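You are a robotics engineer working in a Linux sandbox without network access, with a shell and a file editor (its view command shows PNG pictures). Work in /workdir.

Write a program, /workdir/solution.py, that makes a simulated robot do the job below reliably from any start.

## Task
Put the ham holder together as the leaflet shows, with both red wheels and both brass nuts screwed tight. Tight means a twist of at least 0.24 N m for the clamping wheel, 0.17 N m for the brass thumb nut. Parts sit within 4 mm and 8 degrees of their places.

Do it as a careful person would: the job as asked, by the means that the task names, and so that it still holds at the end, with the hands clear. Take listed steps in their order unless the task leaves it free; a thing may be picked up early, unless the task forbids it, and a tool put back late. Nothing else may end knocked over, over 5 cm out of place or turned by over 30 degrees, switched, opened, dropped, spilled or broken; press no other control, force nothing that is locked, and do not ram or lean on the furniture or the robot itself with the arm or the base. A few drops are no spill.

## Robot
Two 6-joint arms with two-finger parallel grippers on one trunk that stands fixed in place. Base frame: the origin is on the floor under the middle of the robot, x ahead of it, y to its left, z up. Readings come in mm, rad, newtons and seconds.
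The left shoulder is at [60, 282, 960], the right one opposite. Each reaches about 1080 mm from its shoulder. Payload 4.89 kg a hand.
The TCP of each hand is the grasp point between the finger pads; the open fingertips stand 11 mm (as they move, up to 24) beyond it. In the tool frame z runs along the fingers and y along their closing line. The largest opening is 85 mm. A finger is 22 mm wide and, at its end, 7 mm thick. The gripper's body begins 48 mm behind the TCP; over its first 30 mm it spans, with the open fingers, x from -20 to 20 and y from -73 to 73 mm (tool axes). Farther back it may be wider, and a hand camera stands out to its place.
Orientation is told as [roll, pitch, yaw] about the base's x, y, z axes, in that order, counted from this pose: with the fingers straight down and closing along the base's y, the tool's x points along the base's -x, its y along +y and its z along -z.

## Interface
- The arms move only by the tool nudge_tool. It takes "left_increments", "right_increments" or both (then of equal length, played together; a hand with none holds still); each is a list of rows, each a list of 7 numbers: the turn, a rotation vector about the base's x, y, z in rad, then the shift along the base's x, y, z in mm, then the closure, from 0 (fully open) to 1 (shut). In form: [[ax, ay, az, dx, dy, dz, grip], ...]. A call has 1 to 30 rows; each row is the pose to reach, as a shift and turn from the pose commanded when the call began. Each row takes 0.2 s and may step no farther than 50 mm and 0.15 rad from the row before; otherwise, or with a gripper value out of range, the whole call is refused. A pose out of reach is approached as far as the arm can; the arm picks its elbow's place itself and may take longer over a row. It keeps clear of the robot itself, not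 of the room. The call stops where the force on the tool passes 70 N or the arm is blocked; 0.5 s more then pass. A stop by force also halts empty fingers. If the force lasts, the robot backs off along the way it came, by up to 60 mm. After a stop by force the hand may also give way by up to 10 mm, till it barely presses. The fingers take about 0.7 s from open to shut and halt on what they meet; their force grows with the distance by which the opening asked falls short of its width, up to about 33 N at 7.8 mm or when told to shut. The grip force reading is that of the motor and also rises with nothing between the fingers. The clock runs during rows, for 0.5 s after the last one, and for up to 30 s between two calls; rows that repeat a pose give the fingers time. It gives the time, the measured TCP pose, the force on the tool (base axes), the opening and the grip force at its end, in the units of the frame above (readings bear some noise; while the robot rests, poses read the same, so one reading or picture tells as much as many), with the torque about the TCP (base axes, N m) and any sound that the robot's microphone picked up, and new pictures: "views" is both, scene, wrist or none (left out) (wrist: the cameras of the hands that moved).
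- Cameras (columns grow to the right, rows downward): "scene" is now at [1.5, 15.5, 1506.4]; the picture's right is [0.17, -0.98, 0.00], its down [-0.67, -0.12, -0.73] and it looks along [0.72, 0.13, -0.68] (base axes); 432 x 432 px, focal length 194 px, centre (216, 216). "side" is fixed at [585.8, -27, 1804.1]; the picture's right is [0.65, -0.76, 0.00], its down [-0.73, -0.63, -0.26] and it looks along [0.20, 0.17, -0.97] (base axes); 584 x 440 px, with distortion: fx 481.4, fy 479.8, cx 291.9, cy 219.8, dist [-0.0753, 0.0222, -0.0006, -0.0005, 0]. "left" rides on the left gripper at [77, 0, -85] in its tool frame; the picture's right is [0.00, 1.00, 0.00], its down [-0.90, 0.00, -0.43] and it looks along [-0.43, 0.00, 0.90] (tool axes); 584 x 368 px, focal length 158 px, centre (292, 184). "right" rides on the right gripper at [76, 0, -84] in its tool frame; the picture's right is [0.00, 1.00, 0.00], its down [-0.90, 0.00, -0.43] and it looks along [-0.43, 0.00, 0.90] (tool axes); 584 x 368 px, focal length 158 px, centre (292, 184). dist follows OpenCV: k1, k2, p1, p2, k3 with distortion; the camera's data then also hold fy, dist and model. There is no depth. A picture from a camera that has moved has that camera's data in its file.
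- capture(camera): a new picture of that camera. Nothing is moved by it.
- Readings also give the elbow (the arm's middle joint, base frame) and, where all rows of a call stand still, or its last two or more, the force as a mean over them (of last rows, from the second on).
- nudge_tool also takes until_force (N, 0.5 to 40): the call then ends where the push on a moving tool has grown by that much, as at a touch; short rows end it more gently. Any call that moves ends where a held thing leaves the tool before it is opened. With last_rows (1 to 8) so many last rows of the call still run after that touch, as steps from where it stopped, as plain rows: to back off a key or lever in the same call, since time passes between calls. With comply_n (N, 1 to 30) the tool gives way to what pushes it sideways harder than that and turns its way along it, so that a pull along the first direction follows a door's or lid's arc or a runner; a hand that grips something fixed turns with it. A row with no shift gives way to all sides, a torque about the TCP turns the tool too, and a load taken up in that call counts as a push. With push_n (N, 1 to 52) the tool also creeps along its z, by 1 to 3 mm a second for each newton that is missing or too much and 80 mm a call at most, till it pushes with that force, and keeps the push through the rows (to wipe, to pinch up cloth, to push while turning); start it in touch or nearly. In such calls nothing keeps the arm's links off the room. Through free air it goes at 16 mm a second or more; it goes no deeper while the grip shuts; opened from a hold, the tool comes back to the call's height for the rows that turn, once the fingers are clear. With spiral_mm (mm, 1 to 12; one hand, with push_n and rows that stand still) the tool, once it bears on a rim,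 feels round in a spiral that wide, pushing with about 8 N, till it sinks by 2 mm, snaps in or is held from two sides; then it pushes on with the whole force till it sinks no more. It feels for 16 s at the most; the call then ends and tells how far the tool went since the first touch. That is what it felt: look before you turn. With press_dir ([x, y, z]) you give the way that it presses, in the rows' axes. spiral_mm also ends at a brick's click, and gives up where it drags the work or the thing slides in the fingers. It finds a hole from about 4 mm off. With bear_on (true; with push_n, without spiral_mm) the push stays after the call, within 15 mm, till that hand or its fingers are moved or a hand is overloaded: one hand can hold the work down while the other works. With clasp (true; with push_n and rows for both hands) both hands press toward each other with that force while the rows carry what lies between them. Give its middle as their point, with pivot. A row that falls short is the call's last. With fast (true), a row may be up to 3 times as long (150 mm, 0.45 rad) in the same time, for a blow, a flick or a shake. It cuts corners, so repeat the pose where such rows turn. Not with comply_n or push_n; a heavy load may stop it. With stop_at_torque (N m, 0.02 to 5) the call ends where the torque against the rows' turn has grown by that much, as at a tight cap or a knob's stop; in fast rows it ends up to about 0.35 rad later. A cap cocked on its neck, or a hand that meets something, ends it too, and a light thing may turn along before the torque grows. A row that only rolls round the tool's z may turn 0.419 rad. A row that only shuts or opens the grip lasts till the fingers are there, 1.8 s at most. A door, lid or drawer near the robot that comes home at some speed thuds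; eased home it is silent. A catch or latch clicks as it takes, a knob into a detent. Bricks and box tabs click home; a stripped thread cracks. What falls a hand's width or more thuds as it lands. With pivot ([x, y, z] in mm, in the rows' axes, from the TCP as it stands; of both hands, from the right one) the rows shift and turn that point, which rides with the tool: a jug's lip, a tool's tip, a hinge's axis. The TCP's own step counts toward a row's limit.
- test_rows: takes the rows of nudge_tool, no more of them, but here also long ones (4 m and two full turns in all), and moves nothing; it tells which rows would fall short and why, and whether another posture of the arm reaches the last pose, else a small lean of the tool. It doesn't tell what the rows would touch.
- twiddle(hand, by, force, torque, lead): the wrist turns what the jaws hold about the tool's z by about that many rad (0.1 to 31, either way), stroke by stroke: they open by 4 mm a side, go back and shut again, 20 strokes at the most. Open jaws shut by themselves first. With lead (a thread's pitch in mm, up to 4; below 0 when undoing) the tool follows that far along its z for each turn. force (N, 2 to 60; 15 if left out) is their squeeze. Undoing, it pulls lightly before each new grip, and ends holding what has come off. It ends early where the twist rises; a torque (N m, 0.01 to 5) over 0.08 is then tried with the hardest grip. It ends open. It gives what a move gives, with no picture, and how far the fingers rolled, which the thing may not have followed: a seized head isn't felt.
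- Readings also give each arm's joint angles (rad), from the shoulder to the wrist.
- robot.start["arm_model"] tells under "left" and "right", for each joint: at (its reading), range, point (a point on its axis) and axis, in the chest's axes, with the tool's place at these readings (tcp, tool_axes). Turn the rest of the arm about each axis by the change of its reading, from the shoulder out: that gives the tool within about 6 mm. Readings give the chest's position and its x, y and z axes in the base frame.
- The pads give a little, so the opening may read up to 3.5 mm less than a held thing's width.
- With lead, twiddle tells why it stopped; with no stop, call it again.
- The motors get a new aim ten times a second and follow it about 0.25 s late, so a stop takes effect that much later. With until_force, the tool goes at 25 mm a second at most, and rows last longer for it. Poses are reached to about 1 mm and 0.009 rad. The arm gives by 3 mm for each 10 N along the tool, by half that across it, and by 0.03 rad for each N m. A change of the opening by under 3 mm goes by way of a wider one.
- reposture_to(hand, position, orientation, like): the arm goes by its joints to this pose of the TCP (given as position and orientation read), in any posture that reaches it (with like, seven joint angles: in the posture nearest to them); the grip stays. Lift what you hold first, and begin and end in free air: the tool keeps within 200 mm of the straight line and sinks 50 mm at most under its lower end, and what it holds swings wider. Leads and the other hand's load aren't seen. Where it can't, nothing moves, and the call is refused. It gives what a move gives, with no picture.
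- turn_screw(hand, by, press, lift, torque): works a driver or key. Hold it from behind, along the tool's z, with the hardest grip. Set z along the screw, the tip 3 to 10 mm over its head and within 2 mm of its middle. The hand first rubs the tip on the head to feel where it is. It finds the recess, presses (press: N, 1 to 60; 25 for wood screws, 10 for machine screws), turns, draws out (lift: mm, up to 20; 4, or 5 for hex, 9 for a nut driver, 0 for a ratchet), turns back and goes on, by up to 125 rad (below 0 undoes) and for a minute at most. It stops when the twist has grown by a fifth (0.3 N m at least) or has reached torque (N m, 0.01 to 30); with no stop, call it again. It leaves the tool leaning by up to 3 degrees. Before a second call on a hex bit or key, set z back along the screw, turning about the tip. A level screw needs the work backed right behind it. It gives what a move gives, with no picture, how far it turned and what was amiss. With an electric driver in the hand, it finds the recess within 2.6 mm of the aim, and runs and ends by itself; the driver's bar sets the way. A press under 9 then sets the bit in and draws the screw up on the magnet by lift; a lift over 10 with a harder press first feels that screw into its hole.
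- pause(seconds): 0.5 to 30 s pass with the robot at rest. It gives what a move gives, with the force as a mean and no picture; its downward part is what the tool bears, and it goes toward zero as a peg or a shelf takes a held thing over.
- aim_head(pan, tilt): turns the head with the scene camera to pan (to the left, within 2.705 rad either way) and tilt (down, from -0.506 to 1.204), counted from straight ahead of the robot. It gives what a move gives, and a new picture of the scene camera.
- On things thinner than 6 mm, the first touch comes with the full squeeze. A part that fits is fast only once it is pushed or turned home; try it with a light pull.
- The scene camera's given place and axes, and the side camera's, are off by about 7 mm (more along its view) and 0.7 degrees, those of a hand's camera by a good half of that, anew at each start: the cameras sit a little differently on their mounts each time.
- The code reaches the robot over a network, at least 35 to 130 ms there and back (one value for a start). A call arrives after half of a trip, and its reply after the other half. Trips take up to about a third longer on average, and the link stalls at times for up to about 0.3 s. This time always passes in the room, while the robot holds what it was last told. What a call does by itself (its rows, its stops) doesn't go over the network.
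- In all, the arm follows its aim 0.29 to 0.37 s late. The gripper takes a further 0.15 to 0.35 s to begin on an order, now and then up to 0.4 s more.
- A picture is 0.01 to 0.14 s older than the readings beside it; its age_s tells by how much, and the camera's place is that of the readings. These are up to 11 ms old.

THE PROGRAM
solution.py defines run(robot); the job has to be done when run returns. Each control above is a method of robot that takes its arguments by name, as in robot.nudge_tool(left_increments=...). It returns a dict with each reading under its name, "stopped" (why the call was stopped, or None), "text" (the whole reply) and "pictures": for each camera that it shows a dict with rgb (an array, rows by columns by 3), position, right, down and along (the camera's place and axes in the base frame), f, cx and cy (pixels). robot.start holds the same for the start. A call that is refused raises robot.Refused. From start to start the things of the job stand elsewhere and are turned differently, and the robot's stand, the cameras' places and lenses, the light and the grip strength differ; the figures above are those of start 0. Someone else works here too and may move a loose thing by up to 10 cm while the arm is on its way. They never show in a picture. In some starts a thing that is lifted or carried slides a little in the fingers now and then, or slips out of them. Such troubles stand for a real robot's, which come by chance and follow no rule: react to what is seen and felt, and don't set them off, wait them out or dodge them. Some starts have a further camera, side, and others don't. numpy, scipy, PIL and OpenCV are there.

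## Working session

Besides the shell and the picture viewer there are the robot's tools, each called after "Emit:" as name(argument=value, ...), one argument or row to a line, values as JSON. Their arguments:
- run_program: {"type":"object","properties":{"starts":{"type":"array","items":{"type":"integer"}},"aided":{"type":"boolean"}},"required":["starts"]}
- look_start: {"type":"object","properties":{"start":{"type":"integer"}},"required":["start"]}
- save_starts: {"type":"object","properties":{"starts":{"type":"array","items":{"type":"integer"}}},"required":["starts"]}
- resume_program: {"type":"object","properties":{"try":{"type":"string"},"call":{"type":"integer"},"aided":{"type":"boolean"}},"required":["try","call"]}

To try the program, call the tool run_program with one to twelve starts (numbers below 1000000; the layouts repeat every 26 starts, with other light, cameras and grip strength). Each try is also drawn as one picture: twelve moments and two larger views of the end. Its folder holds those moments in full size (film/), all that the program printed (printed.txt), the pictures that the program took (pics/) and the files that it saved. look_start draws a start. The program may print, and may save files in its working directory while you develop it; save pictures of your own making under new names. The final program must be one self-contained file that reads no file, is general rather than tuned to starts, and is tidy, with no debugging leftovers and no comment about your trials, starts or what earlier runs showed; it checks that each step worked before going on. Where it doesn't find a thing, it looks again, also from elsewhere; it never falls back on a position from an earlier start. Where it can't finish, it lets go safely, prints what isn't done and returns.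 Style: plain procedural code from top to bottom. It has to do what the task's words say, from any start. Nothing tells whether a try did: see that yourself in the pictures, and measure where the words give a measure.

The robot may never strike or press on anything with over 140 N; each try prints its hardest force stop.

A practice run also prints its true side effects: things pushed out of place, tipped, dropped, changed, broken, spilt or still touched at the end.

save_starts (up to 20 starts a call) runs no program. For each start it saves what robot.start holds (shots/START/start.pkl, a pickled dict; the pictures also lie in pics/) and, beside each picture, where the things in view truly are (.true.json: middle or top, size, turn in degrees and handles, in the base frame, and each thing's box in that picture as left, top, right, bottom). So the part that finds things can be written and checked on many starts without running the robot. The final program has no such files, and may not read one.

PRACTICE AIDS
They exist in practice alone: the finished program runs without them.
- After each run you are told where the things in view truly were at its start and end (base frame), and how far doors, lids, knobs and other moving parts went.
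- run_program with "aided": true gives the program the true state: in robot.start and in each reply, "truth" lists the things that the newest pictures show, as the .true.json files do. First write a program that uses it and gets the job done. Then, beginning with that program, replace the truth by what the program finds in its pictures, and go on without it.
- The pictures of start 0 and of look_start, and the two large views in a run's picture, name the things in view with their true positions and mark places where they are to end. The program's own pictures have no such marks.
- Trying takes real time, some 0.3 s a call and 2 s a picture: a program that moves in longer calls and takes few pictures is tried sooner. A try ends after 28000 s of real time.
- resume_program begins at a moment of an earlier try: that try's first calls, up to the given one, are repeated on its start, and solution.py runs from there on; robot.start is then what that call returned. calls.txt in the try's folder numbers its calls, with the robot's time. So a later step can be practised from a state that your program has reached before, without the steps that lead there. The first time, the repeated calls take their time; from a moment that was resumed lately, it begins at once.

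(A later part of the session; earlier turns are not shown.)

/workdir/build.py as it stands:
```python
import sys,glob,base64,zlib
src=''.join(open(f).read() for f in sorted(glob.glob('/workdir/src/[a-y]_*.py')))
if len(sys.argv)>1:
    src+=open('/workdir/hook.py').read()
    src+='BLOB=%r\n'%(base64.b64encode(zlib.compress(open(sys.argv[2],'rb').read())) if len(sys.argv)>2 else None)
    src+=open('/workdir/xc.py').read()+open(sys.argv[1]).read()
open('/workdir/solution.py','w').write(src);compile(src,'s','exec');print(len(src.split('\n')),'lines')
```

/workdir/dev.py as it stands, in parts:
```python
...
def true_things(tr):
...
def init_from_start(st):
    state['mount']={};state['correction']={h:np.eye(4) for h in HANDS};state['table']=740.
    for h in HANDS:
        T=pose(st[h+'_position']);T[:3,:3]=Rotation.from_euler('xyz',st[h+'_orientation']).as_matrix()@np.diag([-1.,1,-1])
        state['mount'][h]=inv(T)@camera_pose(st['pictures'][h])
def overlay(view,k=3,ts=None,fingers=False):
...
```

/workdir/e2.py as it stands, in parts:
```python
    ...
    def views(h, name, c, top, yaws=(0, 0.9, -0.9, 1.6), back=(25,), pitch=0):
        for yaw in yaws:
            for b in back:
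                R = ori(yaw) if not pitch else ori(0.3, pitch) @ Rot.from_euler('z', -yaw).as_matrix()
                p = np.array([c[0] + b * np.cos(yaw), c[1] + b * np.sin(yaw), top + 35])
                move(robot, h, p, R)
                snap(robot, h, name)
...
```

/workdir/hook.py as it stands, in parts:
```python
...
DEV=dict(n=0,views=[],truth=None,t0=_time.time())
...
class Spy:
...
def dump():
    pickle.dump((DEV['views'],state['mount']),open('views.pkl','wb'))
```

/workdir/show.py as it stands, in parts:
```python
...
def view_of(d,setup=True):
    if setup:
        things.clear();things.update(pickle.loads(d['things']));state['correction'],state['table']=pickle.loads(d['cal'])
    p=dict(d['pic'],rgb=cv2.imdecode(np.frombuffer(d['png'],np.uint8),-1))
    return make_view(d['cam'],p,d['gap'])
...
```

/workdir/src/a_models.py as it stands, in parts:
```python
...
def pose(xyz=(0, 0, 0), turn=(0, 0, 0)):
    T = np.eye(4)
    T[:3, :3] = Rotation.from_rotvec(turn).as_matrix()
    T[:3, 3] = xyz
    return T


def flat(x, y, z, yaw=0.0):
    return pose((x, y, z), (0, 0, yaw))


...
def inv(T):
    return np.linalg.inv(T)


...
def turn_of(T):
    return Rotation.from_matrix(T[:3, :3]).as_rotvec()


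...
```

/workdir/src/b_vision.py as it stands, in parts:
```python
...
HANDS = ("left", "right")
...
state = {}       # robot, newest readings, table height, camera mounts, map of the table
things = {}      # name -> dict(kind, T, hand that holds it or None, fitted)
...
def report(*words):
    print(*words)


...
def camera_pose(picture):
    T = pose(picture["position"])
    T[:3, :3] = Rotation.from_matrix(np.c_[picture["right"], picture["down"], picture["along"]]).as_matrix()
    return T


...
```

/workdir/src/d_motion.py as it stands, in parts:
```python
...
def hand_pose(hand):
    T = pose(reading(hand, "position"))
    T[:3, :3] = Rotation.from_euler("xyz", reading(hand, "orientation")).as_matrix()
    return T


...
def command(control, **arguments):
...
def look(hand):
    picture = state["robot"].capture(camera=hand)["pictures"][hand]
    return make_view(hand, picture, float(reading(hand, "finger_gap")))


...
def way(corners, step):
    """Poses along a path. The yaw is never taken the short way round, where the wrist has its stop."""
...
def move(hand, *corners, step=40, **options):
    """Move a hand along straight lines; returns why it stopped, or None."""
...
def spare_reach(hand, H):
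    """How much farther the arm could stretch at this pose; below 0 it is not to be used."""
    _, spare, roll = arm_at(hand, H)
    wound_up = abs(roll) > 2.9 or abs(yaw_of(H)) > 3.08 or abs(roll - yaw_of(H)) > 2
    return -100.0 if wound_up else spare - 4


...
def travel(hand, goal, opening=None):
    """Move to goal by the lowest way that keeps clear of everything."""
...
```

```bash
cd /workdir; python - <<'E'
s=open('dev.py').read()
i=s.index("        T=pose(st[h+'_position'])");j=s.index("        state['mount'][h]")
s=s[:i]+"        T=pose(st[h+'_position']);T[:3,:3]=Rotation.from_euler('xyz',st[h+'_orientation']).as_matrix()\n"+s[j:]
s+='''
def start_truth(s):
    seen={}
    for f in glob.glob(f'/workdir/shots/{s}/pics/*.true.json'):
        for t in json.load(open(f))['things']: seen[(t['name'],tuple(t['centre']))]=t
    return list(seen.values())
'''
open('dev.py','w').write(s)
E
cat > t4.py <<'E'
exec(open('dev.py').read())
ims=[]
for s in range(24):
    st=pickle.load(open(f'shots/{s}/start.pkl','rb'))
    im=st['pictures']['left']['rgb'][60:280,130:450][::-1,::-1]
    ims.append(im[...,::-1])
cv2.imwrite('v/a.png',np.vstack([np.hstack(ims[i:i+6]) for i in range(0,24,6)]))
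E
python t4.py
```

```text
(no output)
```

View /workdir/v/a.png

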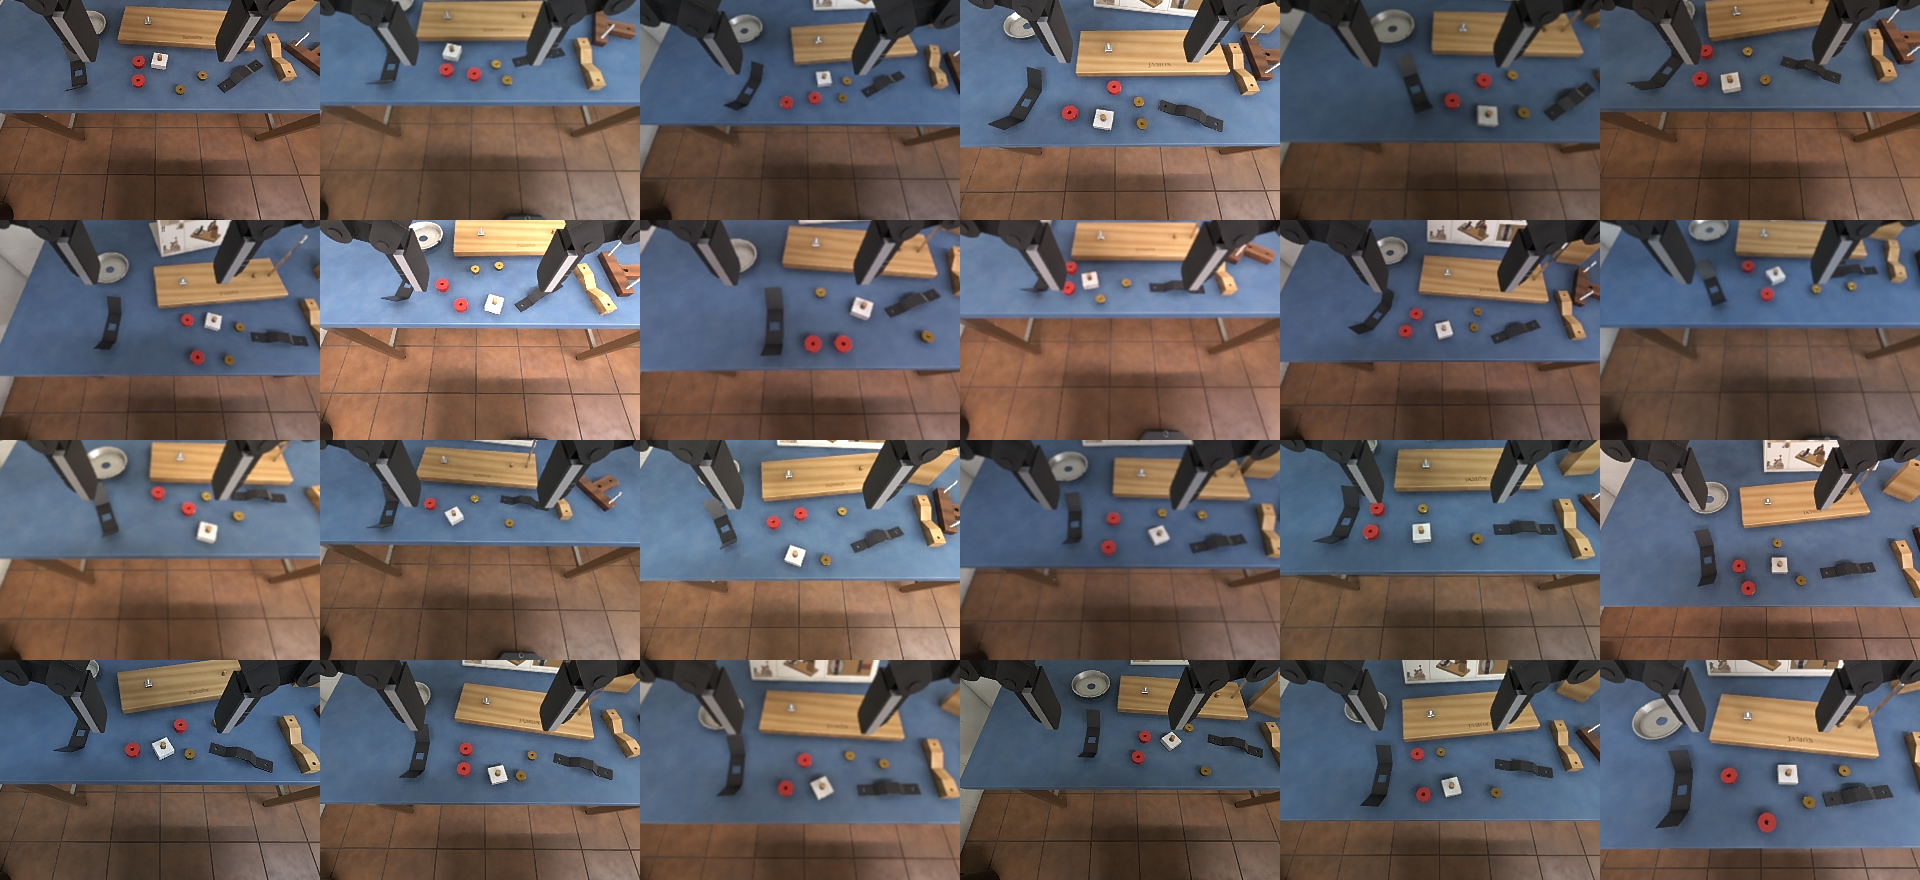

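```bash
cd /workdir; cat > x3.py <<'E'
def at(x,y,z,yaw,roll=0,pitch=0): return pose((x,y,z),(roll,pitch,0))@flat(0,0,0,yaw)
def run(robot):
    state.update(robot=Spy(robot),readings=dict(robot.start),grip={h:0.0 for h in HANDS},clutter=np.zeros((0,3)),table=740.,correction={h:np.eye(4) for h in HANDS})
    state['mount']={h:inv(hand_pose(h))@camera_pose(robot.start['pictures'][h]) for h in HANDS}
    try:
        for h,P in (('right',at(760,-260,960,-0.8,-0.3)),('right',at(940,-130,960,0,0,-0.4)),('right',at(780,-20,960,0.9,0.3)),('right',flat(520,-300,1020,0)),
          ('left',at(780,120,960,-0.9,-0.3)),('left',at(930,220,960,0,0,-0.4)),('left',at(700,300,960,0.3,0,0.2)),('left',at(930,500,960,0,0,-0.4)),('left',at(780,620,960,0.9,0.3))):
            st=move(h,P,step=45);report(h,st,(hand_pose(h)-P)[:3,3],spare_reach(h,P))
            if P[0,3]>600:look(h)
        things.update(true_things(DEV['truth']))
        for t in things.values(): t['fitted']=True
        c=things['holder']['T'][:3,3]
        for yaw in (2.2,0,-2.2):
            P=at(c[0],c[1],845,yaw)@flat(40,0,0)@pose(turn=(0,-0.2,0))
            try: travel('left',P);look('left')
            except Trouble as t: report(t)
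    finally: dump()
E
python build.py x3.py
```

```text
786 lines
```

Emit:
run_program(
  starts=[1,2,4,7,8,9,11,12,15,20,21,23],
  aided=true,
)

```text
start 1: the program ran to its end; ended at 36 s after 23 calls; force stops 0; side effects: none; picture: runs/011_start1/film.png
truly, at the start (base frame, mm): ham holder board middle [876.0, 238.0, 824.0], turned -90.0 degrees; fat dish middle [963.0, 543.0, 748.0], turned -114.0 degrees; ham cradle middle [712.0, 498.0, 763.0], turned -90.0 degrees; wooden post middle [1001.0, -135.0, 795.0], turned -110.0 degrees; dowel middle [753.0, 332.0, 760.0], turned -106.0 degrees; cross arm middle [844.0, -145.0, 772.0], turned -107.0 degrees; hoof saddle middle [717.0, -30.0, 753.0], turned -89.0 degrees; clamp bar middle [744.0, 92.0, 750.0], turned 16.0 degrees; clamping wheel middle [679.0, 271.0, 750.0], turned -61.0 degrees; brass thumb nut middle [663.0, 188.0, 748.0], turned -65.0 degrees; clamping wheel middle [692.0, 343.0, 750.0], turned -92.0 degrees; brass thumb nut middle [713.0, 213.0, 748.0], turned -73.0 degrees; dowel holder middle [753.0, 332.0, 750.0], turned -106.0 degrees
truly, at the end (base frame, mm): ham holder board middle [876.0, 238.0, 824.0], turned -90.0 degrees; fat dish middle [963.0, 543.0, 748.0], turned -114.0 degrees; ham cradle middle [712.0, 498.0, 763.0], turned -90.0 degrees; wooden post middle [1001.0, -135.0, 795.0], turned -110.0 degrees; dowel middle [753.0, 332.0, 760.0], turned -106.0 degrees; cross arm middle [844.0, -145.0, 772.0], turned -107.0 degrees; hoof saddle middle [717.0, -30.0, 753.0], turned -89.0 degrees; clamp bar middle [744.0, 92.0, 750.0], turned 16.0 degrees; clamping wheel middle [679.0, 271.0, 750.0], turned -61.0 degrees; brass thumb nut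 middle [663.0, 188.0, 748.0], turned -65.0 degrees; clamping wheel middle [692.0, 343.0, 750.0], turned -92.0 degrees; brass thumb nut middle [713.0, 213.0, 748.0], turned -73.0 degrees; dowel holder middle [753.0, 332.0, 750.0], turned -106.0 degrees; leaflet middle [1088.0, 226.0, 873.0], turned -89.0 degrees
[1 t=2 r=1] right None [1.  0.4 1.7] 144.85
[3 t=5 r=3] right None [-1.3  0.6 -2. ] 55.59
[5 t=7 r=5] right None [ 0.4 -1.7  1.2] 96.85
[7 t=10 r=7] right None [ 0.7  0.8 -0.5] 345.85
[8 t=13 r=9] left None [ 0.6  0.5 -0.3] 130.42
[10 t=15 r=11] left None [-0.7 -0.1 -0.5] 91.28
[12 t=17 r=13] left None [ 0.7 -0.6  2.8] 171.57
[14 t=20 r=15] left None [-1.4  1.4  0.3] 112.26
[16 t=22 r=18] left None [ 1.7 -2.5 -4.1] 155.22

start 2: the program ran to its end; ended at 37 s after 22 calls; force stops 0; side effects: none; picture: runs/011_start2/film.png
truly, at the start (base frame, mm): ham holder board middle [895.0, 200.0, 824.0], turned -84.0 degrees; fat dish middle [952.0, 574.0, 748.0], turned -65.0 degrees; ham cradle middle [708.0, 526.0, 763.0], turned -111.0 degrees; wooden post middle [1012.0, -92.0, 795.0], turned -109.0 degrees; dowel middle [745.0, 303.0, 760.0], turned -85.0 degrees; cross arm middle [769.0, -158.0, 772.0], turned -94.0 degrees; hoof saddle middle [793.0, -51.0, 753.0], turned -100.0 degrees; clamp bar middle [734.0, 119.0, 750.0], turned 28.0 degrees; clamping wheel middle [665.0, 411.0, 750.0], turned -110.0 degrees; brass thumb nut middle [681.0, 253.0, 748.0], turned -108.0 degrees; clamping wheel middle [679.0, 333.0, 750.0], turned -104.0 degrees; brass thumb nut middle [737.0, 234.0, 748.0], turned -68.0 degrees; dowel holder middle [745.0, 303.0, 750.0], turned -85.0 degrees
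truly, at the end (base frame, mm): ham holder board middle [895.0, 200.0, 824.0], turned -84.0 degrees; fat dish middle [952.0, 574.0, 748.0], turned -65.0 degrees; ham cradle middle [708.0, 526.0, 763.0], turned -111.0 degrees; wooden post middle [1012.0, -92.0, 795.0], turned -109.0 degrees; dowel middle [745.0, 303.0, 760.0], turned -85.0 degrees; cross arm middle [769.0, -158.0, 772.0], turned -94.0 degrees; hoof saddle middle [793.0, -51.0, 753.0], turned -100.0 degrees; clamp bar middle [734.0, 119.0, 750.0], turned 28.0 degrees; clamping wheel middle [665.0, 411.0, 750.0], turned -110.0 degrees; brass thumb nut middle [681.0, 253.0, 748.0], turned -108.0 degrees; clamping wheel middle [679.0, 333.0, 750.0], turned -104.0 degrees; brass thumb nut middle [737.0, 234.0, 748.0], turned -68.0 degrees; dowel holder middle [745.0, 303.0, 750.0], turned -85.0 degrees
[1 t=2 r=1] right None [ 1.8 -1.4 -0.8] 144.85
[3 t=5 r=3] right None [0.2 2.9 2.4] 55.59
[5 t=7 r=5] right None [-3.3  0.1 -2.2] 96.85
[7 t=10 r=7] right None [-3.7  0.3 -0.6] 345.85
[8 t=13 r=9] left None [ 4.2 -0.6  2.7] 130.42
[10 t=16 r=11] left None [-7.1  0.6 -1.7] 91.28
[12 t=18 r=12] left None [3.6 1.4 0.2] 171.57
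[14 t=20 r=14] left None [-1.2  1.2 -0.6] 112.26
[16 t=24 r=17] left None [ 1.3 -6.1 -1.6] 155.22
[18 t=28 r=20] the left hand did not get through: None

start 4: the program ran to its end; ended at 38 s after 23 calls; force stops 0; side effects: none; picture: runs/011_start4/film.png
truly, at the start (base frame, mm): ham holder board middle [912.0, 241.0, 824.0], turned -91.0 degrees; fat dish middle [939.0, 563.0, 748.0], turned -95.0 degrees; ham cradle middle [734.0, 482.0, 763.0], turned -69.0 degrees; wooden post middle [981.0, -76.0, 795.0], turned -61.0 degrees; dowel middle [662.0, 317.0, 760.0], turned -95.0 degrees; cross arm middle [728.0, -161.0, 772.0], turned -113.0 degrees; hoof saddle middle [706.0, -8.0, 753.0], turned -78.0 degrees; clamp bar middle [704.0, 109.0, 750.0], turned 31.0 degrees; clamping wheel middle [751.0, 314.0, 750.0], turned -100.0 degrees; brass thumb nut middle [669.0, 235.0, 748.0], turned -104.0 degrees; clamping wheel middle [696.0, 393.0, 750.0], turned -108.0 degrees; brass thumb nut middle [768.0, 239.0, 748.0], turned -70.0 degrees; dowel holder middle [662.0, 317.0, 750.0], turned -95.0 degrees
truly, at the end (base frame, mm): ham holder board middle [912.0, 241.0, 824.0], turned -91.0 degrees; fat dish middle [939.0, 563.0, 748.0], turned -95.0 degrees; ham cradle middle [734.0, 482.0, 763.0], turned -69.0 degrees; wooden post middle [981.0, -76.0, 795.0], turned -61.0 degrees; dowel middle [662.0, 317.0, 760.0], turned -95.0 degrees; cross arm middle [728.0, -161.0, 772.0], turned -113.0 degrees; hoof saddle middle [706.0, -8.0, 753.0], turned -78.0 degrees; clamp bar middle [704.0, 109.0, 750.0], turned 31.0 degrees; clamping wheel middle [751.0, 314.0, 750.0], turned -100.0 degrees; brass thumb nut middle [669.0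, 235.0, 748.0], turned -104.0 degrees; clamping wheel middle [696.0, 393.0, 750.0], turned -108.0 degrees; brass thumb nut middle [768.0, 239.0, 748.0], turned -70.0 degrees; dowel holder middle [662.0, 317.0, 750.0], turned -95.0 degrees
[1 t=2 r=1] right None [ 0.5 -0.1  1.1] 144.85
[3 t=5 r=3] right None [0.7 0.6 0.2] 55.59
[5 t=7 r=6] right None [-1.2  1.4 -0.8] 96.85
[7 t=10 r=8] right None [-0.4 -1.1 -0.8] 345.85
[8 t=13 r=10] left None [-1.3  1.2  2.3] 130.42
[10 t=17 r=12] left None [ 0.7 -1.7 -2.2] 91.28
[12 t=19 r=14] left None [-1.4  2.1  0. ] 171.57
[14 t=22 r=16] left None [ 0.8  0.5 -1. ] 112.26
[16 t=24 r=18] left None [ 2.6 -1.7  0.5] 155.22

start 7: the program ran to its end; ended at 35 s after 23 calls; force stops 0; side effects: none; picture: runs/011_start7/film.png
truly, at the start (base frame, mm): ham holder board middle [912.0, 175.0, 824.0], turned -89.0 degrees; fat dish middle [915.0, 480.0, 748.0], turned -103.0 degrees; ham cradle middle [728.0, 495.0, 763.0], turned -102.0 degrees; wooden post middle [963.0, -152.0, 795.0], turned -63.0 degrees; dowel middle [661.0, 257.0, 760.0], turned -108.0 degrees; cross arm middle [769.0, -131.0, 772.0], turned -87.0 degrees; hoof saddle middle [712.0, -10.0, 753.0], turned -77.0 degrees; clamp bar middle [695.0, 132.0, 750.0], turned 33.0 degrees; clamping wheel middle [656.0, 342.0, 750.0], turned -108.0 degrees; brass thumb nut middle [775.0, 307.0, 748.0], turned -80.0 degrees; clamping wheel middle [718.0, 395.0, 750.0], turned -101.0 degrees; brass thumb nut middle [789.0, 238.0, 748.0], turned -70.0 degrees; dowel holder middle [661.0, 257.0, 750.0], turned -108.0 degrees
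truly, at the end (base frame, mm): ham holder board middle [912.0, 175.0, 824.0], turned -89.0 degrees; fat dish middle [915.0, 480.0, 748.0], turned -103.0 degrees; ham cradle middle [728.0, 495.0, 763.0], turned -102.0 degrees; wooden post middle [963.0, -152.0, 795.0], turned -63.0 degrees; dowel middle [661.0, 257.0, 760.0], turned -108.0 degrees; cross arm middle [769.0, -131.0, 772.0], turned -87.0 degrees; hoof saddle middle [712.0, -10.0, 753.0], turned -77.0 degrees; clamp bar middle [695.0, 132.0, 750.0], turned 33.0 degrees; clamping wheel middle [656.0, 342.0, 750.0], turned -108.0 degrees; brass thumb nut middle [775.0, 307.0, 748.0], turned -80.0 degrees; clamping wheel middle [718.0, 395.0, 750.0], turned -101.0 degrees; brass thumb nut middle [789.0, 238.0, 748.0], turned -70.0 degrees; dowel holder middle [661.0, 257.0, 750.0], turned -108.0 degrees
[1 t=2 r=1] right None [-1.1  0.5 -2.3] 144.85
[3 t=4 r=3] right None [ 2.5 -1.2 -0.7] 55.59
[5 t=7 r=5] right None [-1.9 -0.5  2.2] 96.85
[7 t=10 r=7] right None [-1.2  2.3  0.2] 345.85
[8 t=12 r=8] left None [0.2 1.5 1.6] 130.42
[10 t=15 r=10] left None [-1.3 -0.5 -1.5] 91.28
[12 t=17 r=12] left None [ 0.  -2.8  2.4] 171.57
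[14 t=19 r=13] left None [ 1.9  3.  -0.8] 112.26
[16 t=22 r=15] left None [-3.1 -3.1 -1.6] 155.22

start 8: the program ran to its end; ended at 35 s after 23 calls; force stops 0; side effects: none; picture: runs/011_start8/film.png
truly, at the start (base frame, mm): ham holder board middle [931.0, 228.0, 824.0], turned -96.0 degrees; fat dish middle [910.0, 575.0, 748.0], turned -69.0 degrees; ham cradle middle [704.0, 447.0, 763.0], turned -88.0 degrees; wooden post middle [1031.0, -116.0, 795.0], turned -124.0 degrees; dowel middle [744.0, 244.0, 760.0], turned -115.0 degrees; cross arm middle [839.0, -211.0, 772.0], turned -80.0 degrees; hoof saddle middle [856.0, -33.0, 753.0], turned -105.0 degrees; clamp bar middle [764.0, 110.0, 750.0], turned 22.0 degrees; clamping wheel middle [658.0, 362.0, 750.0], turned -112.0 degrees; brass thumb nut middle [673.0, 114.0, 748.0], turned -76.0 degrees; clamping wheel middle [657.0, 299.0, 750.0], turned -89.0 degrees; brass thumb nut middle [788.0, 337.0, 748.0], turned -79.0 degrees; dowel holder middle [744.0, 244.0, 750.0], turned -115.0 degrees
truly, at the end (base frame, mm): ham holder board middle [931.0, 228.0, 824.0], turned -96.0 degrees; fat dish middle [910.0, 575.0, 748.0], turned -69.0 degrees; ham cradle middle [704.0, 447.0, 763.0], turned -88.0 degrees; wooden post middle [1031.0, -116.0, 795.0], turned -124.0 degrees; dowel middle [744.0, 244.0, 760.0], turned -115.0 degrees; cross arm middle [839.0, -211.0, 772.0], turned -80.0 degrees; hoof saddle middle [856.0, -33.0, 753.0], turned -105.0 degrees; clamp bar middle [764.0, 110.0, 750.0], turned 22.0 degrees; clamping wheel middle [658.0, 362.0, 750.0], turned -112.0 degrees; brass thumb nut middle [673.0, 114.0, 748.0], turned -76.0 degrees; clamping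 wheel middle [657.0, 299.0, 750.0], turned -89.0 degrees; brass thumb nut middle [788.0, 337.0, 748.0], turned -79.0 degrees; dowel holder middle [744.0, 244.0, 750.0], turned -115.0 degrees
[1 t=2 r=1] right None [ 0.4 -0.9 -1.3] 144.85
[3 t=5 r=4] right None [0.1 0.5 1.2] 55.59
[5 t=7 r=6] right None [-0.6  0.6  2. ] 96.85
[7 t=10 r=9] right None [-1.  -1.4 -1. ] 345.85
[8 t=12 r=10] left None [ 0.2  0.7 -1.1] 130.42
[10 t=15 r=13] left None [ 0.4 -1.5  1. ] 91.28
[12 t=17 r=15] left None [ 0.1  2.9 -0.8] 171.57
[14 t=19 r=17] left None [-1.5 -3.4  1. ] 112.26
[16 t=21 r=19] left None [-0.4  1.6  0.1] 155.22

start 9: the program ran to its end; ended at 36 s after 23 calls; force stops 0; side effects: none; picture: runs/011_start9/film.png
truly, at the start (base frame, mm): ham holder board middle [862.0, 192.0, 824.0], turned -91.0 degrees; fat dish middle [967.0, 547.0, 748.0], turned -103.0 degrees; ham cradle middle [725.0, 462.0, 763.0], turned -103.0 degrees; wooden post middle [1062.0, -80.0, 795.0], turned -82.0 degrees; dowel middle [707.0, 331.0, 760.0], turned -78.0 degrees; cross arm middle [818.0, -160.0, 772.0], turned -124.0 degrees; hoof saddle middle [740.0, -40.0, 753.0], turned -90.0 degrees; clamp bar middle [686.0, 91.0, 750.0], turned -3.0 degrees; clamping wheel middle [678.0, 388.0, 750.0], turned -92.0 degrees; brass thumb nut middle [646.0, 301.0, 748.0], turned -101.0 degrees; clamping wheel middle [750.0, 390.0, 750.0], turned -90.0 degrees; brass thumb nut middle [697.0, 232.0, 748.0], turned -110.0 degrees; dowel holder middle [707.0, 331.0, 750.0], turned -78.0 degrees
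truly, at the end (base frame, mm): ham holder board middle [862.0, 192.0, 824.0], turned -91.0 degrees; fat dish middle [967.0, 547.0, 748.0], turned -103.0 degrees; ham cradle middle [725.0, 462.0, 763.0], turned -103.0 degrees; wooden post middle [1062.0, -80.0, 795.0], turned -82.0 degrees; dowel middle [707.0, 331.0, 760.0], turned -78.0 degrees; cross arm middle [818.0, -160.0, 772.0], turned -124.0 degrees; hoof saddle middle [740.0, -40.0, 753.0], turned -90.0 degrees; clamp bar middle [686.0, 91.0, 750.0], turned -3.0 degrees; clamping wheel middle [678.0, 388.0, 750.0], turned -92.0 degrees; brass thumb nut middle [646.0, 301.0, 748.0], turned -101.0 degrees; clamping wheel middle [750.0, 390.0, 750.0], turned -90.0 degrees; brass thumb nut middle [697.0, 232.0, 748.0], turned -110.0 degrees; dowel holder middle [707.0, 331.0, 750.0], turned -78.0 degrees; leaflet middle [1100.0, 230.0, 873.0], turned -96.0 degrees
[1 t=2 r=1] right None [ 0.4 -0.3  0.1] 144.85
[3 t=4 r=3] right None [-1.3 -0.1 -0.8] 55.59
[5 t=7 r=5] right None [ 0.4  0.4 -0.7] 96.85
[7 t=10 r=7] right None [-0.1 -0.7  0.9] 345.85
[8 t=13 r=9] left None [-0.1 -0.7 -0.8] 130.42
[10 t=15 r=11] left None [0.7 0.8 1.6] 91.28
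[12 t=17 r=13] left None [-2.1  1.  -0.3] 171.57
[14 t=20 r=14] left None [ 1.2 -1.  -0.5] 112.26
[16 t=23 r=17] left None [1.3 0.3 0.8] 155.22

start 11: the program ran to its end; ended at 37 s after 23 calls; force stops 0; side effects: none; picture: runs/011_start11/film.png
truly, at the start (base frame, mm): ham holder board middle [909.0, 241.0, 824.0], turned -92.0 degrees; fat dish middle [965.0, 542.0, 748.0], turned -97.0 degrees; ham cradle middle [715.0, 497.0, 763.0], turned -66.0 degrees; wooden post middle [943.0, -41.0, 795.0], turned -104.0 degrees; dowel middle [756.0, 323.0, 760.0], turned -64.0 degrees; cross arm middle [770.0, -166.0, 772.0], turned -105.0 degrees; hoof saddle middle [814.0, -38.0, 753.0], turned -101.0 degrees; clamp bar middle [777.0, 91.0, 750.0], turned 6.0 degrees; clamping wheel middle [690.0, 349.0, 750.0], turned -86.0 degrees; brass thumb nut middle [719.0, 113.0, 748.0], turned -126.0 degrees; clamping wheel middle [788.0, 403.0, 750.0], turned -82.0 degrees; brass thumb nut middle [709.0, 213.0, 748.0], turned -66.0 degrees; dowel holder middle [756.0, 323.0, 750.0], turned -64.0 degrees
truly, at the end (base frame, mm): ham holder board middle [909.0, 241.0, 824.0], turned -92.0 degrees; fat dish middle [965.0, 542.0, 748.0], turned -97.0 degrees; ham cradle middle [715.0, 497.0, 763.0], turned -66.0 degrees; wooden post middle [943.0, -41.0, 795.0], turned -104.0 degrees; dowel middle [756.0, 323.0, 760.0], turned -64.0 degrees; cross arm middle [770.0, -166.0, 772.0], turned -105.0 degrees; hoof saddle middle [814.0, -38.0, 753.0], turned -101.0 degrees; clamp bar middle [777.0, 91.0, 750.0], turned 6.0 degrees; clamping wheel middle [690.0, 349.0, 750.0], turned -86.0 degrees; brass thumb nut middle [719.0, 113.0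, 748.0], turned -126.0 degrees; clamping wheel middle [788.0, 403.0, 750.0], turned -82.0 degrees; brass thumb nut middle [709.0, 213.0, 748.0], turned -66.0 degrees; dowel holder middle [756.0, 323.0, 750.0], turned -64.0 degrees; leaflet middle [1133.0, 128.0, 873.0], turned -84.0 degrees
[1 t=2 r=2] right None [-1.  -0.9  0.2] 144.85
[3 t=4 r=4] right None [ 0.7  0.1 -0.3] 55.59
[5 t=7 r=7] right None [ 0.6  2.4 -0.2] 96.85
[7 t=10 r=9] right None [-0.9 -1.8 -0.3] 345.85
[8 t=13 r=11] left None [ 2.9  1.2 -3. ] 130.42
[10 t=17 r=14] left None [-2.7 -1.2  2.2] 91.28
[12 t=19 r=15] left None [1.4 1.1 1.1] 171.57
[14 t=21 r=17] left None [-1.2  0.1  1.8] 112.26
[16 t=23 r=19] left None [ 0.1 -2.2 -2.1] 155.22

start 12: the program ran to its end; ended at 35 s after 23 calls; force stops 0; side effects: none; picture: runs/011_start12/film.png
truly, at the start (base frame, mm): ham holder board middle [901.0, 196.0, 824.0], turned -92.0 degrees; fat dish middle [901.0, 535.0, 748.0], turned -79.0 degrees; ham cradle middle [714.0, 508.0, 763.0], turned -68.0 degrees; wooden post middle [1038.0, -64.0, 795.0], turned -61.0 degrees; dowel middle [665.0, 257.0, 760.0], turned -107.0 degrees; cross arm middle [750.0, -183.0, 772.0], turned -100.0 degrees; hoof saddle middle [725.0, -67.0, 753.0], turned -79.0 degrees; clamp bar middle [779.0, 97.0, 750.0], turned -3.0 degrees; clamping wheel middle [730.0, 297.0, 750.0], turned -117.0 degrees; brass thumb nut middle [710.0, 171.0, 748.0], turned -117.0 degrees; clamping wheel middle [781.0, 375.0, 750.0], turned -85.0 degrees; brass thumb nut middle [773.0, 245.0, 748.0], turned -98.0 degrees; dowel holder middle [665.0, 257.0, 750.0], turned -107.0 degrees
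truly, at the end (base frame, mm): ham holder board middle [901.0, 196.0, 824.0], turned -92.0 degrees; fat dish middle [901.0, 535.0, 748.0], turned -79.0 degrees; ham cradle middle [714.0, 508.0, 763.0], turned -68.0 degrees; wooden post middle [1038.0, -64.0, 795.0], turned -61.0 degrees; dowel middle [665.0, 257.0, 760.0], turned -107.0 degrees; cross arm middle [750.0, -183.0, 772.0], turned -100.0 degrees; hoof saddle middle [725.0, -67.0, 753.0], turned -79.0 degrees; clamp bar middle [779.0, 97.0, 750.0], turned -3.0 degrees; clamping wheel middle [730.0, 297.0, 750.0], turned -117.0 degrees; brass thumb nut middle [710.0, 171.0, 748.0], turned -117.0 degrees; clamping wheel middle [781.0, 375.0, 750.0], turned -85.0 degrees; brass thumb nut middle [773.0, 245.0, 748.0], turned -98.0 degrees; dowel holder middle [665.0, 257.0, 750.0], turned -107.0 degrees
[1 t=2 r=1] right None [ 0.  -0.4  0. ] 144.85
[3 t=4 r=4] right None [-1.   0.4  0.8] 55.59
[5 t=7 r=7] right None [-0.1 -0.4 -0.7] 96.85
[7 t=10 r=9] right None [-0.4  0.3 -1. ] 345.85
[8 t=12 r=11] left None [ 0.   0.5 -0.8] 130.42
[10 t=15 r=14] left None [-0.2  0.   0.5] 91.28
[12 t=17 r=15] left None [-0.1  0.9  0.2] 171.57
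[14 t=19 r=17] left None [ 0.8 -0.8 -1. ] 112.26
[16 t=22 r=19] left None [-1.  -0.1  0.2] 155.22

start 15: the program ran to its end; ended at 33 s after 23 calls; force stops 0; side effects: none; picture: runs/011_start15/film.png
truly, at the start (base frame, mm): ham holder board middle [891.0, 195.0, 824.0], turned -92.0 degrees; fat dish middle [943.0, 550.0, 748.0], turned -120.0 degrees; ham cradle middle [729.0, 502.0, 763.0], turned -84.0 degrees; wooden post middle [926.0, -71.0, 795.0], turned -96.0 degrees; dowel middle [690.0, 275.0, 760.0], turned -70.0 degrees; cross arm middle [766.0, -164.0, 772.0], turned -125.0 degrees; hoof saddle middle [708.0, -23.0, 753.0], turned -100.0 degrees; clamp bar middle [671.0, 117.0, 750.0], turned 11.0 degrees; clamping wheel middle [654.0, 405.0, 750.0], turned -69.0 degrees; brass thumb nut middle [753.0, 146.0, 748.0], turned -97.0 degrees; clamping wheel middle [739.0, 395.0, 750.0], turned -112.0 degrees; brass thumb nut middle [760.0, 257.0, 748.0], turned -53.0 degrees; dowel holder middle [690.0, 275.0, 750.0], turned -70.0 degrees
truly, at the end (base frame, mm): ham holder board middle [891.0, 195.0, 824.0], turned -92.0 degrees; fat dish middle [943.0, 550.0, 748.0], turned -120.0 degrees; ham cradle middle [729.0, 502.0, 763.0], turned -84.0 degrees; wooden post middle [926.0, -71.0, 795.0], turned -96.0 degrees; dowel middle [690.0, 275.0, 760.0], turned -70.0 degrees; cross arm middle [766.0, -164.0, 772.0], turned -125.0 degrees; hoof saddle middle [708.0, -23.0, 753.0], turned -100.0 degrees; clamp bar middle [671.0, 117.0, 750.0], turned 11.0 degrees; clamping wheel middle [654.0, 405.0, 750.0], turned -69.0 degrees; brass thumb nut middle [753.0, 146.0, 748.0], turned -97.0 degrees; clamping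 wheel middle [739.0, 395.0, 750.0], turned -112.0 degrees; brass thumb nut middle [760.0, 257.0, 748.0], turned -53.0 degrees; dowel holder middle [690.0, 275.0, 750.0], turned -70.0 degrees
[1 t=2 r=1] right None [-0.9  1.2  0.6] 144.85
[3 t=4 r=3] right None [-0.8 -1.7  1.1] 55.59
[5 t=7 r=5] right None [ 1.9 -1.5 -2.6] 96.85
[7 t=9 r=7] right None [ 2.   1.4 -0.1] 345.85
[8 t=12 r=9] left None [ 0.5  0.7 -3.8] 130.42
[10 t=14 r=10] left None [-0.7  0.4  3.5] 91.28
[12 t=16 r=12] left None [-1.3 -1.9 -0.2] 171.57
[14 t=18 r=13] left None [0.5 0.2 0.9] 112.26
[16 t=20 r=15] left None [-0.6 -0.1 -1. ] 155.22

start 20: the program ran to its end; ended at 34 s after 23 calls; force stops 0; side effects: none; picture: runs/011_start20/film.png
truly, at the start (base frame, mm): ham holder board middle [912.0, 253.0, 824.0], turned -94.0 degrees; fat dish middle [922.0, 580.0, 748.0], turned -72.0 degrees; ham cradle middle [738.0, 508.0, 763.0], turned -87.0 degrees; wooden post middle [938.0, -147.0, 795.0], turned -125.0 degrees; dowel middle [688.0, 291.0, 760.0], turned -65.0 degrees; cross arm middle [726.0, -170.0, 772.0], turned -91.0 degrees; hoof saddle middle [742.0, -8.0, 753.0], turned -92.0 degrees; clamp bar middle [687.0, 126.0, 750.0], turned 1.0 degrees; clamping wheel middle [686.0, 377.0, 750.0], turned -112.0 degrees; brass thumb nut middle [751.0, 128.0, 748.0], turned -126.0 degrees; clamping wheel middle [759.0, 331.0, 750.0], turned -67.0 degrees; brass thumb nut middle [773.0, 212.0, 748.0], turned -82.0 degrees; dowel holder middle [688.0, 291.0, 750.0], turned -65.0 degrees
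truly, at the end (base frame, mm): ham holder board middle [912.0, 253.0, 824.0], turned -94.0 degrees; fat dish middle [922.0, 580.0, 748.0], turned -72.0 degrees; ham cradle middle [738.0, 508.0, 763.0], turned -87.0 degrees; wooden post middle [938.0, -147.0, 795.0], turned -125.0 degrees; dowel middle [688.0, 291.0, 760.0], turned -65.0 degrees; cross arm middle [726.0, -170.0, 772.0], turned -91.0 degrees; hoof saddle middle [742.0, -8.0, 753.0], turned -92.0 degrees; clamp bar middle [687.0, 126.0, 750.0], turned 1.0 degrees; clamping wheel middle [686.0, 377.0, 750.0], turned -112.0 degrees; brass thumb nut middle [751.0, 128.0, 748.0], turned -126.0 degrees; clamping wheel middle [759.0, 331.0, 750.0], turned -67.0 degrees; brass thumb nut middle [773.0, 212.0, 748.0], turned -82.0 degrees; dowel holder middle [688.0, 291.0, 750.0], turned -65.0 degrees
[1 t=2 r=1] right None [1.  0.7 0.9] 144.85
[3 t=4 r=4] right None [-1.2  1.3 -0.6] 55.59
[5 t=7 r=6] right None [ 1.4 -2.   0.7] 96.85
[7 t=10 r=8] right None [-2.3  0.1 -0.5] 345.85
[8 t=12 r=9] left None [-0.7  0.7 -0.2] 130.42
[10 t=14 r=11] left None [ 1.2  1.  -1.4] 91.28
[12 t=16 r=12] left None [-0.8 -1.9  0.8] 171.57
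[14 t=19 r=14] left None [ 0.8  2.8 -1.5] 112.26
[16 t=21 r=15] left None [-1.8 -3.   2.7] 155.22

start 21: the program ran to its end; ended at 34 s after 23 calls; force stops 0; side effects: none; picture: runs/011_start21/film.png
truly, at the start (base frame, mm): ham holder board middle [912.0, 240.0, 824.0], turned -95.0 degrees; fat dish middle [970.0, 536.0, 748.0], turned -97.0 degrees; ham cradle middle [751.0, 519.0, 763.0], turned -93.0 degrees; wooden post middle [871.0, -33.0, 795.0], turned -116.0 degrees; dowel middle [742.0, 291.0, 760.0], turned -55.0 degrees; cross arm middle [883.0, -180.0, 772.0], turned -67.0 degrees; hoof saddle middle [725.0, -11.0, 753.0], turned -87.0 degrees; clamp bar middle [733.0, 103.0, 750.0], turned -20.0 degrees; clamping wheel middle [689.0, 388.0, 750.0], turned -62.0 degrees; brass thumb nut middle [650.0, 213.0, 748.0], turned -82.0 degrees; clamping wheel middle [755.0, 365.0, 750.0], turned -104.0 degrees; brass thumb nut middle [788.0, 230.0, 748.0], turned -113.0 degrees; dowel holder middle [742.0, 291.0, 750.0], turned -55.0 degrees
truly, at the end (base frame, mm): ham holder board middle [912.0, 240.0, 824.0], turned -95.0 degrees; fat dish middle [970.0, 536.0, 748.0], turned -97.0 degrees; ham cradle middle [751.0, 519.0, 763.0], turned -93.0 degrees; wooden post middle [871.0, -33.0, 795.0], turned -116.0 degrees; dowel middle [742.0, 291.0, 760.0], turned -55.0 degrees; cross arm middle [883.0, -180.0, 772.0], turned -67.0 degrees; hoof saddle middle [725.0, -11.0, 753.0], turned -87.0 degrees; clamp bar middle [733.0, 103.0, 750.0], turned -20.0 degrees; clamping wheel middle [689.0, 388.0, 750.0], turned -62.0 degrees; brass thumb nut middle [650.0, 213.0, 748.0], turned -82.0 degrees; clamping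 wheel middle [755.0, 365.0, 750.0], turned -104.0 degrees; brass thumb nut middle [788.0, 230.0, 748.0], turned -113.0 degrees; dowel holder middle [742.0, 291.0, 750.0], turned -55.0 degrees
[1 t=2 r=1] right None [0.1 0.5 1.3] 144.85
[3 t=4 r=3] right None [-0.8  1.  -0.5] 55.59
[5 t=7 r=5] right None [ 0.9 -0.9 -0.4] 96.85
[7 t=9 r=7] right None [-0.2  0.  -1.1] 345.85
[8 t=12 r=8] left None [-0.1 -0.2 -0.3] 130.42
[10 t=14 r=10] left None [0.4 1.2 0.7] 91.28
[12 t=16 r=11] left None [-0.8 -1.4 -0.6] 171.57
[14 t=18 r=13] left None [0.5 2.  1. ] 112.26
[16 t=21 r=15] left None [-0.4 -1.1 -0.7] 155.22

start 23: the program ran to its end; ended at 36 s after 23 calls; force stops 0; side effects: none; picture: runs/011_start23/film.png
truly, at the start (base frame, mm): ham holder board middle [892.0, 242.0, 824.0], turned -96.0 degrees; fat dish middle [908.0, 589.0, 748.0], turned -92.0 degrees; ham cradle middle [722.0, 497.0, 763.0], turned -85.0 degrees; wooden post middle [1042.0, -124.0, 795.0], turned -75.0 degrees; dowel middle [754.0, 265.0, 760.0], turned -91.0 degrees; cross arm middle [868.0, -210.0, 772.0], turned -89.0 degrees; hoof saddle middle [785.0, -51.0, 753.0], turned -98.0 degrees; clamp bar middle [710.0, 114.0, 750.0], turned 8.0 degrees; clamping wheel middle [656.0, 313.0, 750.0], turned -62.0 degrees; brass thumb nut middle [762.0, 137.0, 748.0], turned -82.0 degrees; clamping wheel middle [750.0, 394.0, 750.0], turned -75.0 degrees; brass thumb nut middle [694.0, 225.0, 748.0], turned -76.0 degrees; dowel holder middle [754.0, 265.0, 750.0], turned -91.0 degrees
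truly, at the end (base frame, mm): ham holder board middle [892.0, 242.0, 824.0], turned -96.0 degrees; fat dish middle [908.0, 589.0, 748.0], turned -92.0 degrees; ham cradle middle [722.0, 497.0, 763.0], turned -85.0 degrees; wooden post middle [1042.0, -124.0, 795.0], turned -75.0 degrees; dowel middle [754.0, 265.0, 760.0], turned -91.0 degrees; cross arm middle [868.0, -210.0, 772.0], turned -89.0 degrees; hoof saddle middle [785.0, -51.0, 753.0], turned -98.0 degrees; clamp bar middle [710.0, 114.0, 750.0], turned 8.0 degrees; clamping wheel middle [656.0, 313.0, 750.0], turned -62.0 degrees; brass thumb nut middle [762.0, 137.0, 748.0], turned -82.0 degrees; clamping wheel middle [750.0, 394.0, 750.0], turned -75.0 degrees; brass thumb nut middle [694.0, 225.0, 748.0], turned -76.0 degrees; dowel holder middle [754.0, 265.0, 750.0], turned -91.0 degrees; leaflet middle [1182.0, 277.0, 873.0], turned -90.0 degrees
[1 t=2 r=2] right None [-0.9  0.6  0.3] 144.85
[3 t=5 r=4] right None [ 0.1  0.5 -1.3] 55.59
[5 t=7 r=6] right None [-0.1 -1.6  2. ] 96.85
[7 t=10 r=9] right None [ 0.9 -2.2  1.8] 345.85
[8 t=13 r=10] left None [-0.3  0.9 -0.2] 130.42
[10 t=15 r=12] left None [ 0.9  0.2 -1.1] 91.28
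[12 t=17 r=14] left None [ 0.7 -4.9 -2.6] 171.57
[14 t=20 r=16] left None [-1.   4.6  1.7] 112.26
[16 t=22 r=18] left None [-0.4 -0.1  2.7] 155.22
```

```bash
cd /workdir; ls runs; cat runs/*_start23/printed.txt
```

```text
002_start1
004_start0
005_start0
006_start0
007_start0
008_start0
009_start0
010_start0
011_start1
011_start11
011_start12
011_start15
011_start2
011_start20
011_start21
011_start23
011_start4
011_start7
011_start8
011_start9
[1 t=2 r=2] right None [-0.9  0.6  0.3] 144.85
[3 t=5 r=4] right None [ 0.1  0.5 -1.3] 55.59
[5 t=7 r=6] right None [-0.1 -1.6  2. ] 96.85
[7 t=10 r=9] right None [ 0.9 -2.2  1.8] 345.85
[8 t=13 r=10] left None [-0.3  0.9 -0.2] 130.42
[10 t=15 r=12] left None [ 0.9  0.2 -1.1] 91.28
[12 t=17 r=14] left None [ 0.7 -4.9 -2.6] 171.57
[14 t=20 r=16] left None [-1.   4.6  1.7] 112.26
[16 t=22 r=18] left None [-0.4 -0.1  2.7] 155.22
```

```bash
cd /workdir; cat > t5.py <<'E'
exec(open('show.py').read().split("if __name__")[0])
def at(x,y,z,yaw,roll=0,pitch=0): return pose((x,y,z),(roll,pitch,0))@flat(0,0,0,yaw)
PP=[at(760,-260,960,-0.8,-0.3),at(940,-130,960,0,0,-0.4),at(780,-20,960,0.9,0.3),at(780,120,960,-0.9,-0.3),at(930,220,960,0,0,-0.4),at(700,300,960,0.3,0,0.2),at(930,500,960,0,0,-0.4),at(780,620,960,0.9,0.3)]
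for s in (2,23,7):
    D,m=pickle.load(open(f'runs/011_start{s}/views.pkl','rb'));state['mount']=m
    lines=[l for l in open(f'runs/011_start{s}/printed.txt') if '[7 ' not in l]
    for d,P,l in zip(D,PP,lines):
        v=view_of(d);print(l.strip()[:60].ljust(60),(v['pose']-P)[:3,3],np.degrees(turn_of(v['pose']@inv(P))),d['pic']['age_s'])
E
python t5.py; cat runs/011_start2/calls.txt | head -12
```

```text
[1 t=2 r=1] right None [ 1.8 -1.4 -0.8] 144.85               [ 1.4  -1.25 -0.66] [ 0.08 -0.03  0.03] 0.015
[3 t=5 r=3] right None [0.2 2.9 2.4] 55.59                   [0.47 2.82 1.75] [-0.25  0.02 -0.04] 0.019
[5 t=7 r=5] right None [-3.3  0.1 -2.2] 96.85                [-2.91  0.75 -2.47] [ 0.17  0.4  -0.03] 0.014
[8 t=13 r=9] left None [ 4.2 -0.6  2.7] 130.42               [ 3.86 -0.42  2.59] [ 0.04 -0.15  0.29] 0.034
[10 t=16 r=11] left None [-7.1  0.6 -1.7] 91.28              [-7.03  0.43 -2.11] [-0.24 -0.02 -0.26] 0.029
[12 t=18 r=12] left None [3.6 1.4 0.2] 171.57                [ 3.89  1.37 -0.34] [ 0.2   0.13 -0.31] 0.03
[14 t=20 r=14] left None [-1.2  1.2 -0.6] 112.26             [-1.24  0.62 -0.65] [-0.15  0.11  0.03] 0.035
[16 t=24 r=17] left None [ 1.3 -6.1 -1.6] 155.22             [ 1.56 -5.84 -1.64] [ 0.09  0.05 -0.08] 0.015
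[1 t=2 r=2] right None [-0.9  0.6  0.3] 144.85               [-0.41  0.23  0.39] [0.01 0.05 0.  ] 0.041
[3 t=5 r=4] right None [ 0.1  0.5 -1.3] 55.59                [ 0.29  0.45 -1.91] [ 0.02  0.03 -0.09] 0.02
[5 t=7 r=6] right None [-0.1 -1.6  2. ] 96.85                [ 0.07 -0.95  1.83] [0.32 0.1  0.14] 0.038
[8 t=13 r=10] left None [-0.3  0.9 -0.2] 130.42              [-0.45  0.95 -0.39] [ 0.23 -0.03  0.15] 0.037
[10 t=15 r=12] left None [ 0.9  0.2 -1.1] 91.28              [ 0.55  0.41 -1.48] [-0.17 -0.05 -0.36] 0.026
[12 t=17 r=14] left None [ 0.7 -4.9 -2.6] 171.57             [ 0.69 -4.67 -3.19] [ 0.17 -0.3   0.08] 0.038
[14 t=20 r=16] left None [-1.   4.6  1.7] 112.26             [-0.95  4.85  1.94] [0.23 0.55 0.14] 0.03
[16 t=22 r=18] left None [-0.4 -0.1  2.7] 155.22             [-0.45  0.11  2.98] [ 0.21 -0.05 -0.12] 0.042
[1 t=2 r=1] right None [-1.1  0.5 -2.3] 144.85               [-0.7   0.1  -3.01] [0.01 0.04 0.11] 0.015
[3 t=4 r=3] right None [ 2.5 -1.2 -0.7] 55.59                [ 3.51 -0.97 -0.93] [ 0.07 -0.21 -0.42] 0.027
[5 t=7 r=5] right None [-1.9 -0.5  2.2] 96.85                [-2.13 -0.22  2.28] [ 0.07 -0.08  0.21] 0.021
[8 t=12 r=8] left None [0.2 1.5 1.6] 130.42                  [0.51 2.1  1.21] [ 0.13  0.1  -0.03] 0.042
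[10 t=15 r=10] left None [-1.3 -0.5 -1.5] 91.28              [-1.22 -0.43 -2.09] [-0.31 -0.14 -0.04] 0.045
[12 t=17 r=12] left None [ 0.  -2.8  2.4] 171.57             [ 0.03 -3.02  2.4 ] [ 0.18 -0.38 -0.13] 0.038
[14 t=19 r=13] left None [ 1.9  3.  -0.8] 112.26             [ 1.99  2.89 -1.45] [-0.01  0.56 -0.  ] 0.041
[16 t=22 r=15] left None [-3.1 -3.1 -1.6] 155.22             [-3.21 -3.31 -2.14] [ 0.52 -0.04  0.01] 0.021
1 2.4 s nudge_tool
2 2.5 s capture
3 4.7 s nudge_tool
4 4.8 s capture
5 7.2 s nudge_tool
6 7.3 s capture
7 9.9 s nudge_tool
8 13.1 s nudge_tool
9 13.2 s capture
10 15.6 s nudge_tool
11 15.7 s capture
12 17.9 s nudge_tool
```

```bash
cd /workdir; cat > x4.py <<'E'
def at(x,y,z,yaw,roll=0,pitch=0): return pose((x,y,z),(roll,pitch,0))@flat(0,0,0,yaw)
def run(robot):
    state.update(robot=Spy(robot),readings=dict(robot.start),grip={h:0.0 for h in HANDS})
    h='left';aim=hand_pose(h)
    def go(P,step=45,extra=0):
        nonlocal aim
        ps=way([aim,P],step)+[P]*extra
        command('nudge_tool',left_increments=[[*turn_of(T@inv(aim)).tolist(),*(T-aim)[:3,3].tolist(),0.] for T in ps]);aim=P
    def err(tag):
        H=hand_pose(h);print(tag,state['readings']['time_s'],(H-aim)[:3,3],np.degrees(turn_of(H@inv(aim))))
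    for P in (at(780,120,960,-0.9,-0.3),at(930,220,960,0,0,-0.4),at(700,300,960,0.3,0,0.2),at(850,450,960,0)):
        go(P);err('fast')
        for k in range(3): command('pause',seconds=0.5);err('   pause')
    for d in [(0,0,-3)]*4+[(0.5,0,0)]*6+[(0,0.5,0)]*6+[(0,-0.5,0)]*4:
        go(pose(d)@aim);err(f'small {d}')
    for k in range(2):
        go(pose((0,0,-30))@aim,step=10);err('down30');command('pause',seconds=0.5);err('   pause')
    go(pose((-100,0,60))@aim,extra=2);err('extra2');command('pause',seconds=0.5);err('   pause')
    go(pose((0,100,0))@aim,extra=4);err('extra4');command('pause',seconds=0.5);err('   pause')
E
python build.py x4.py
```

```text
788 lines
```

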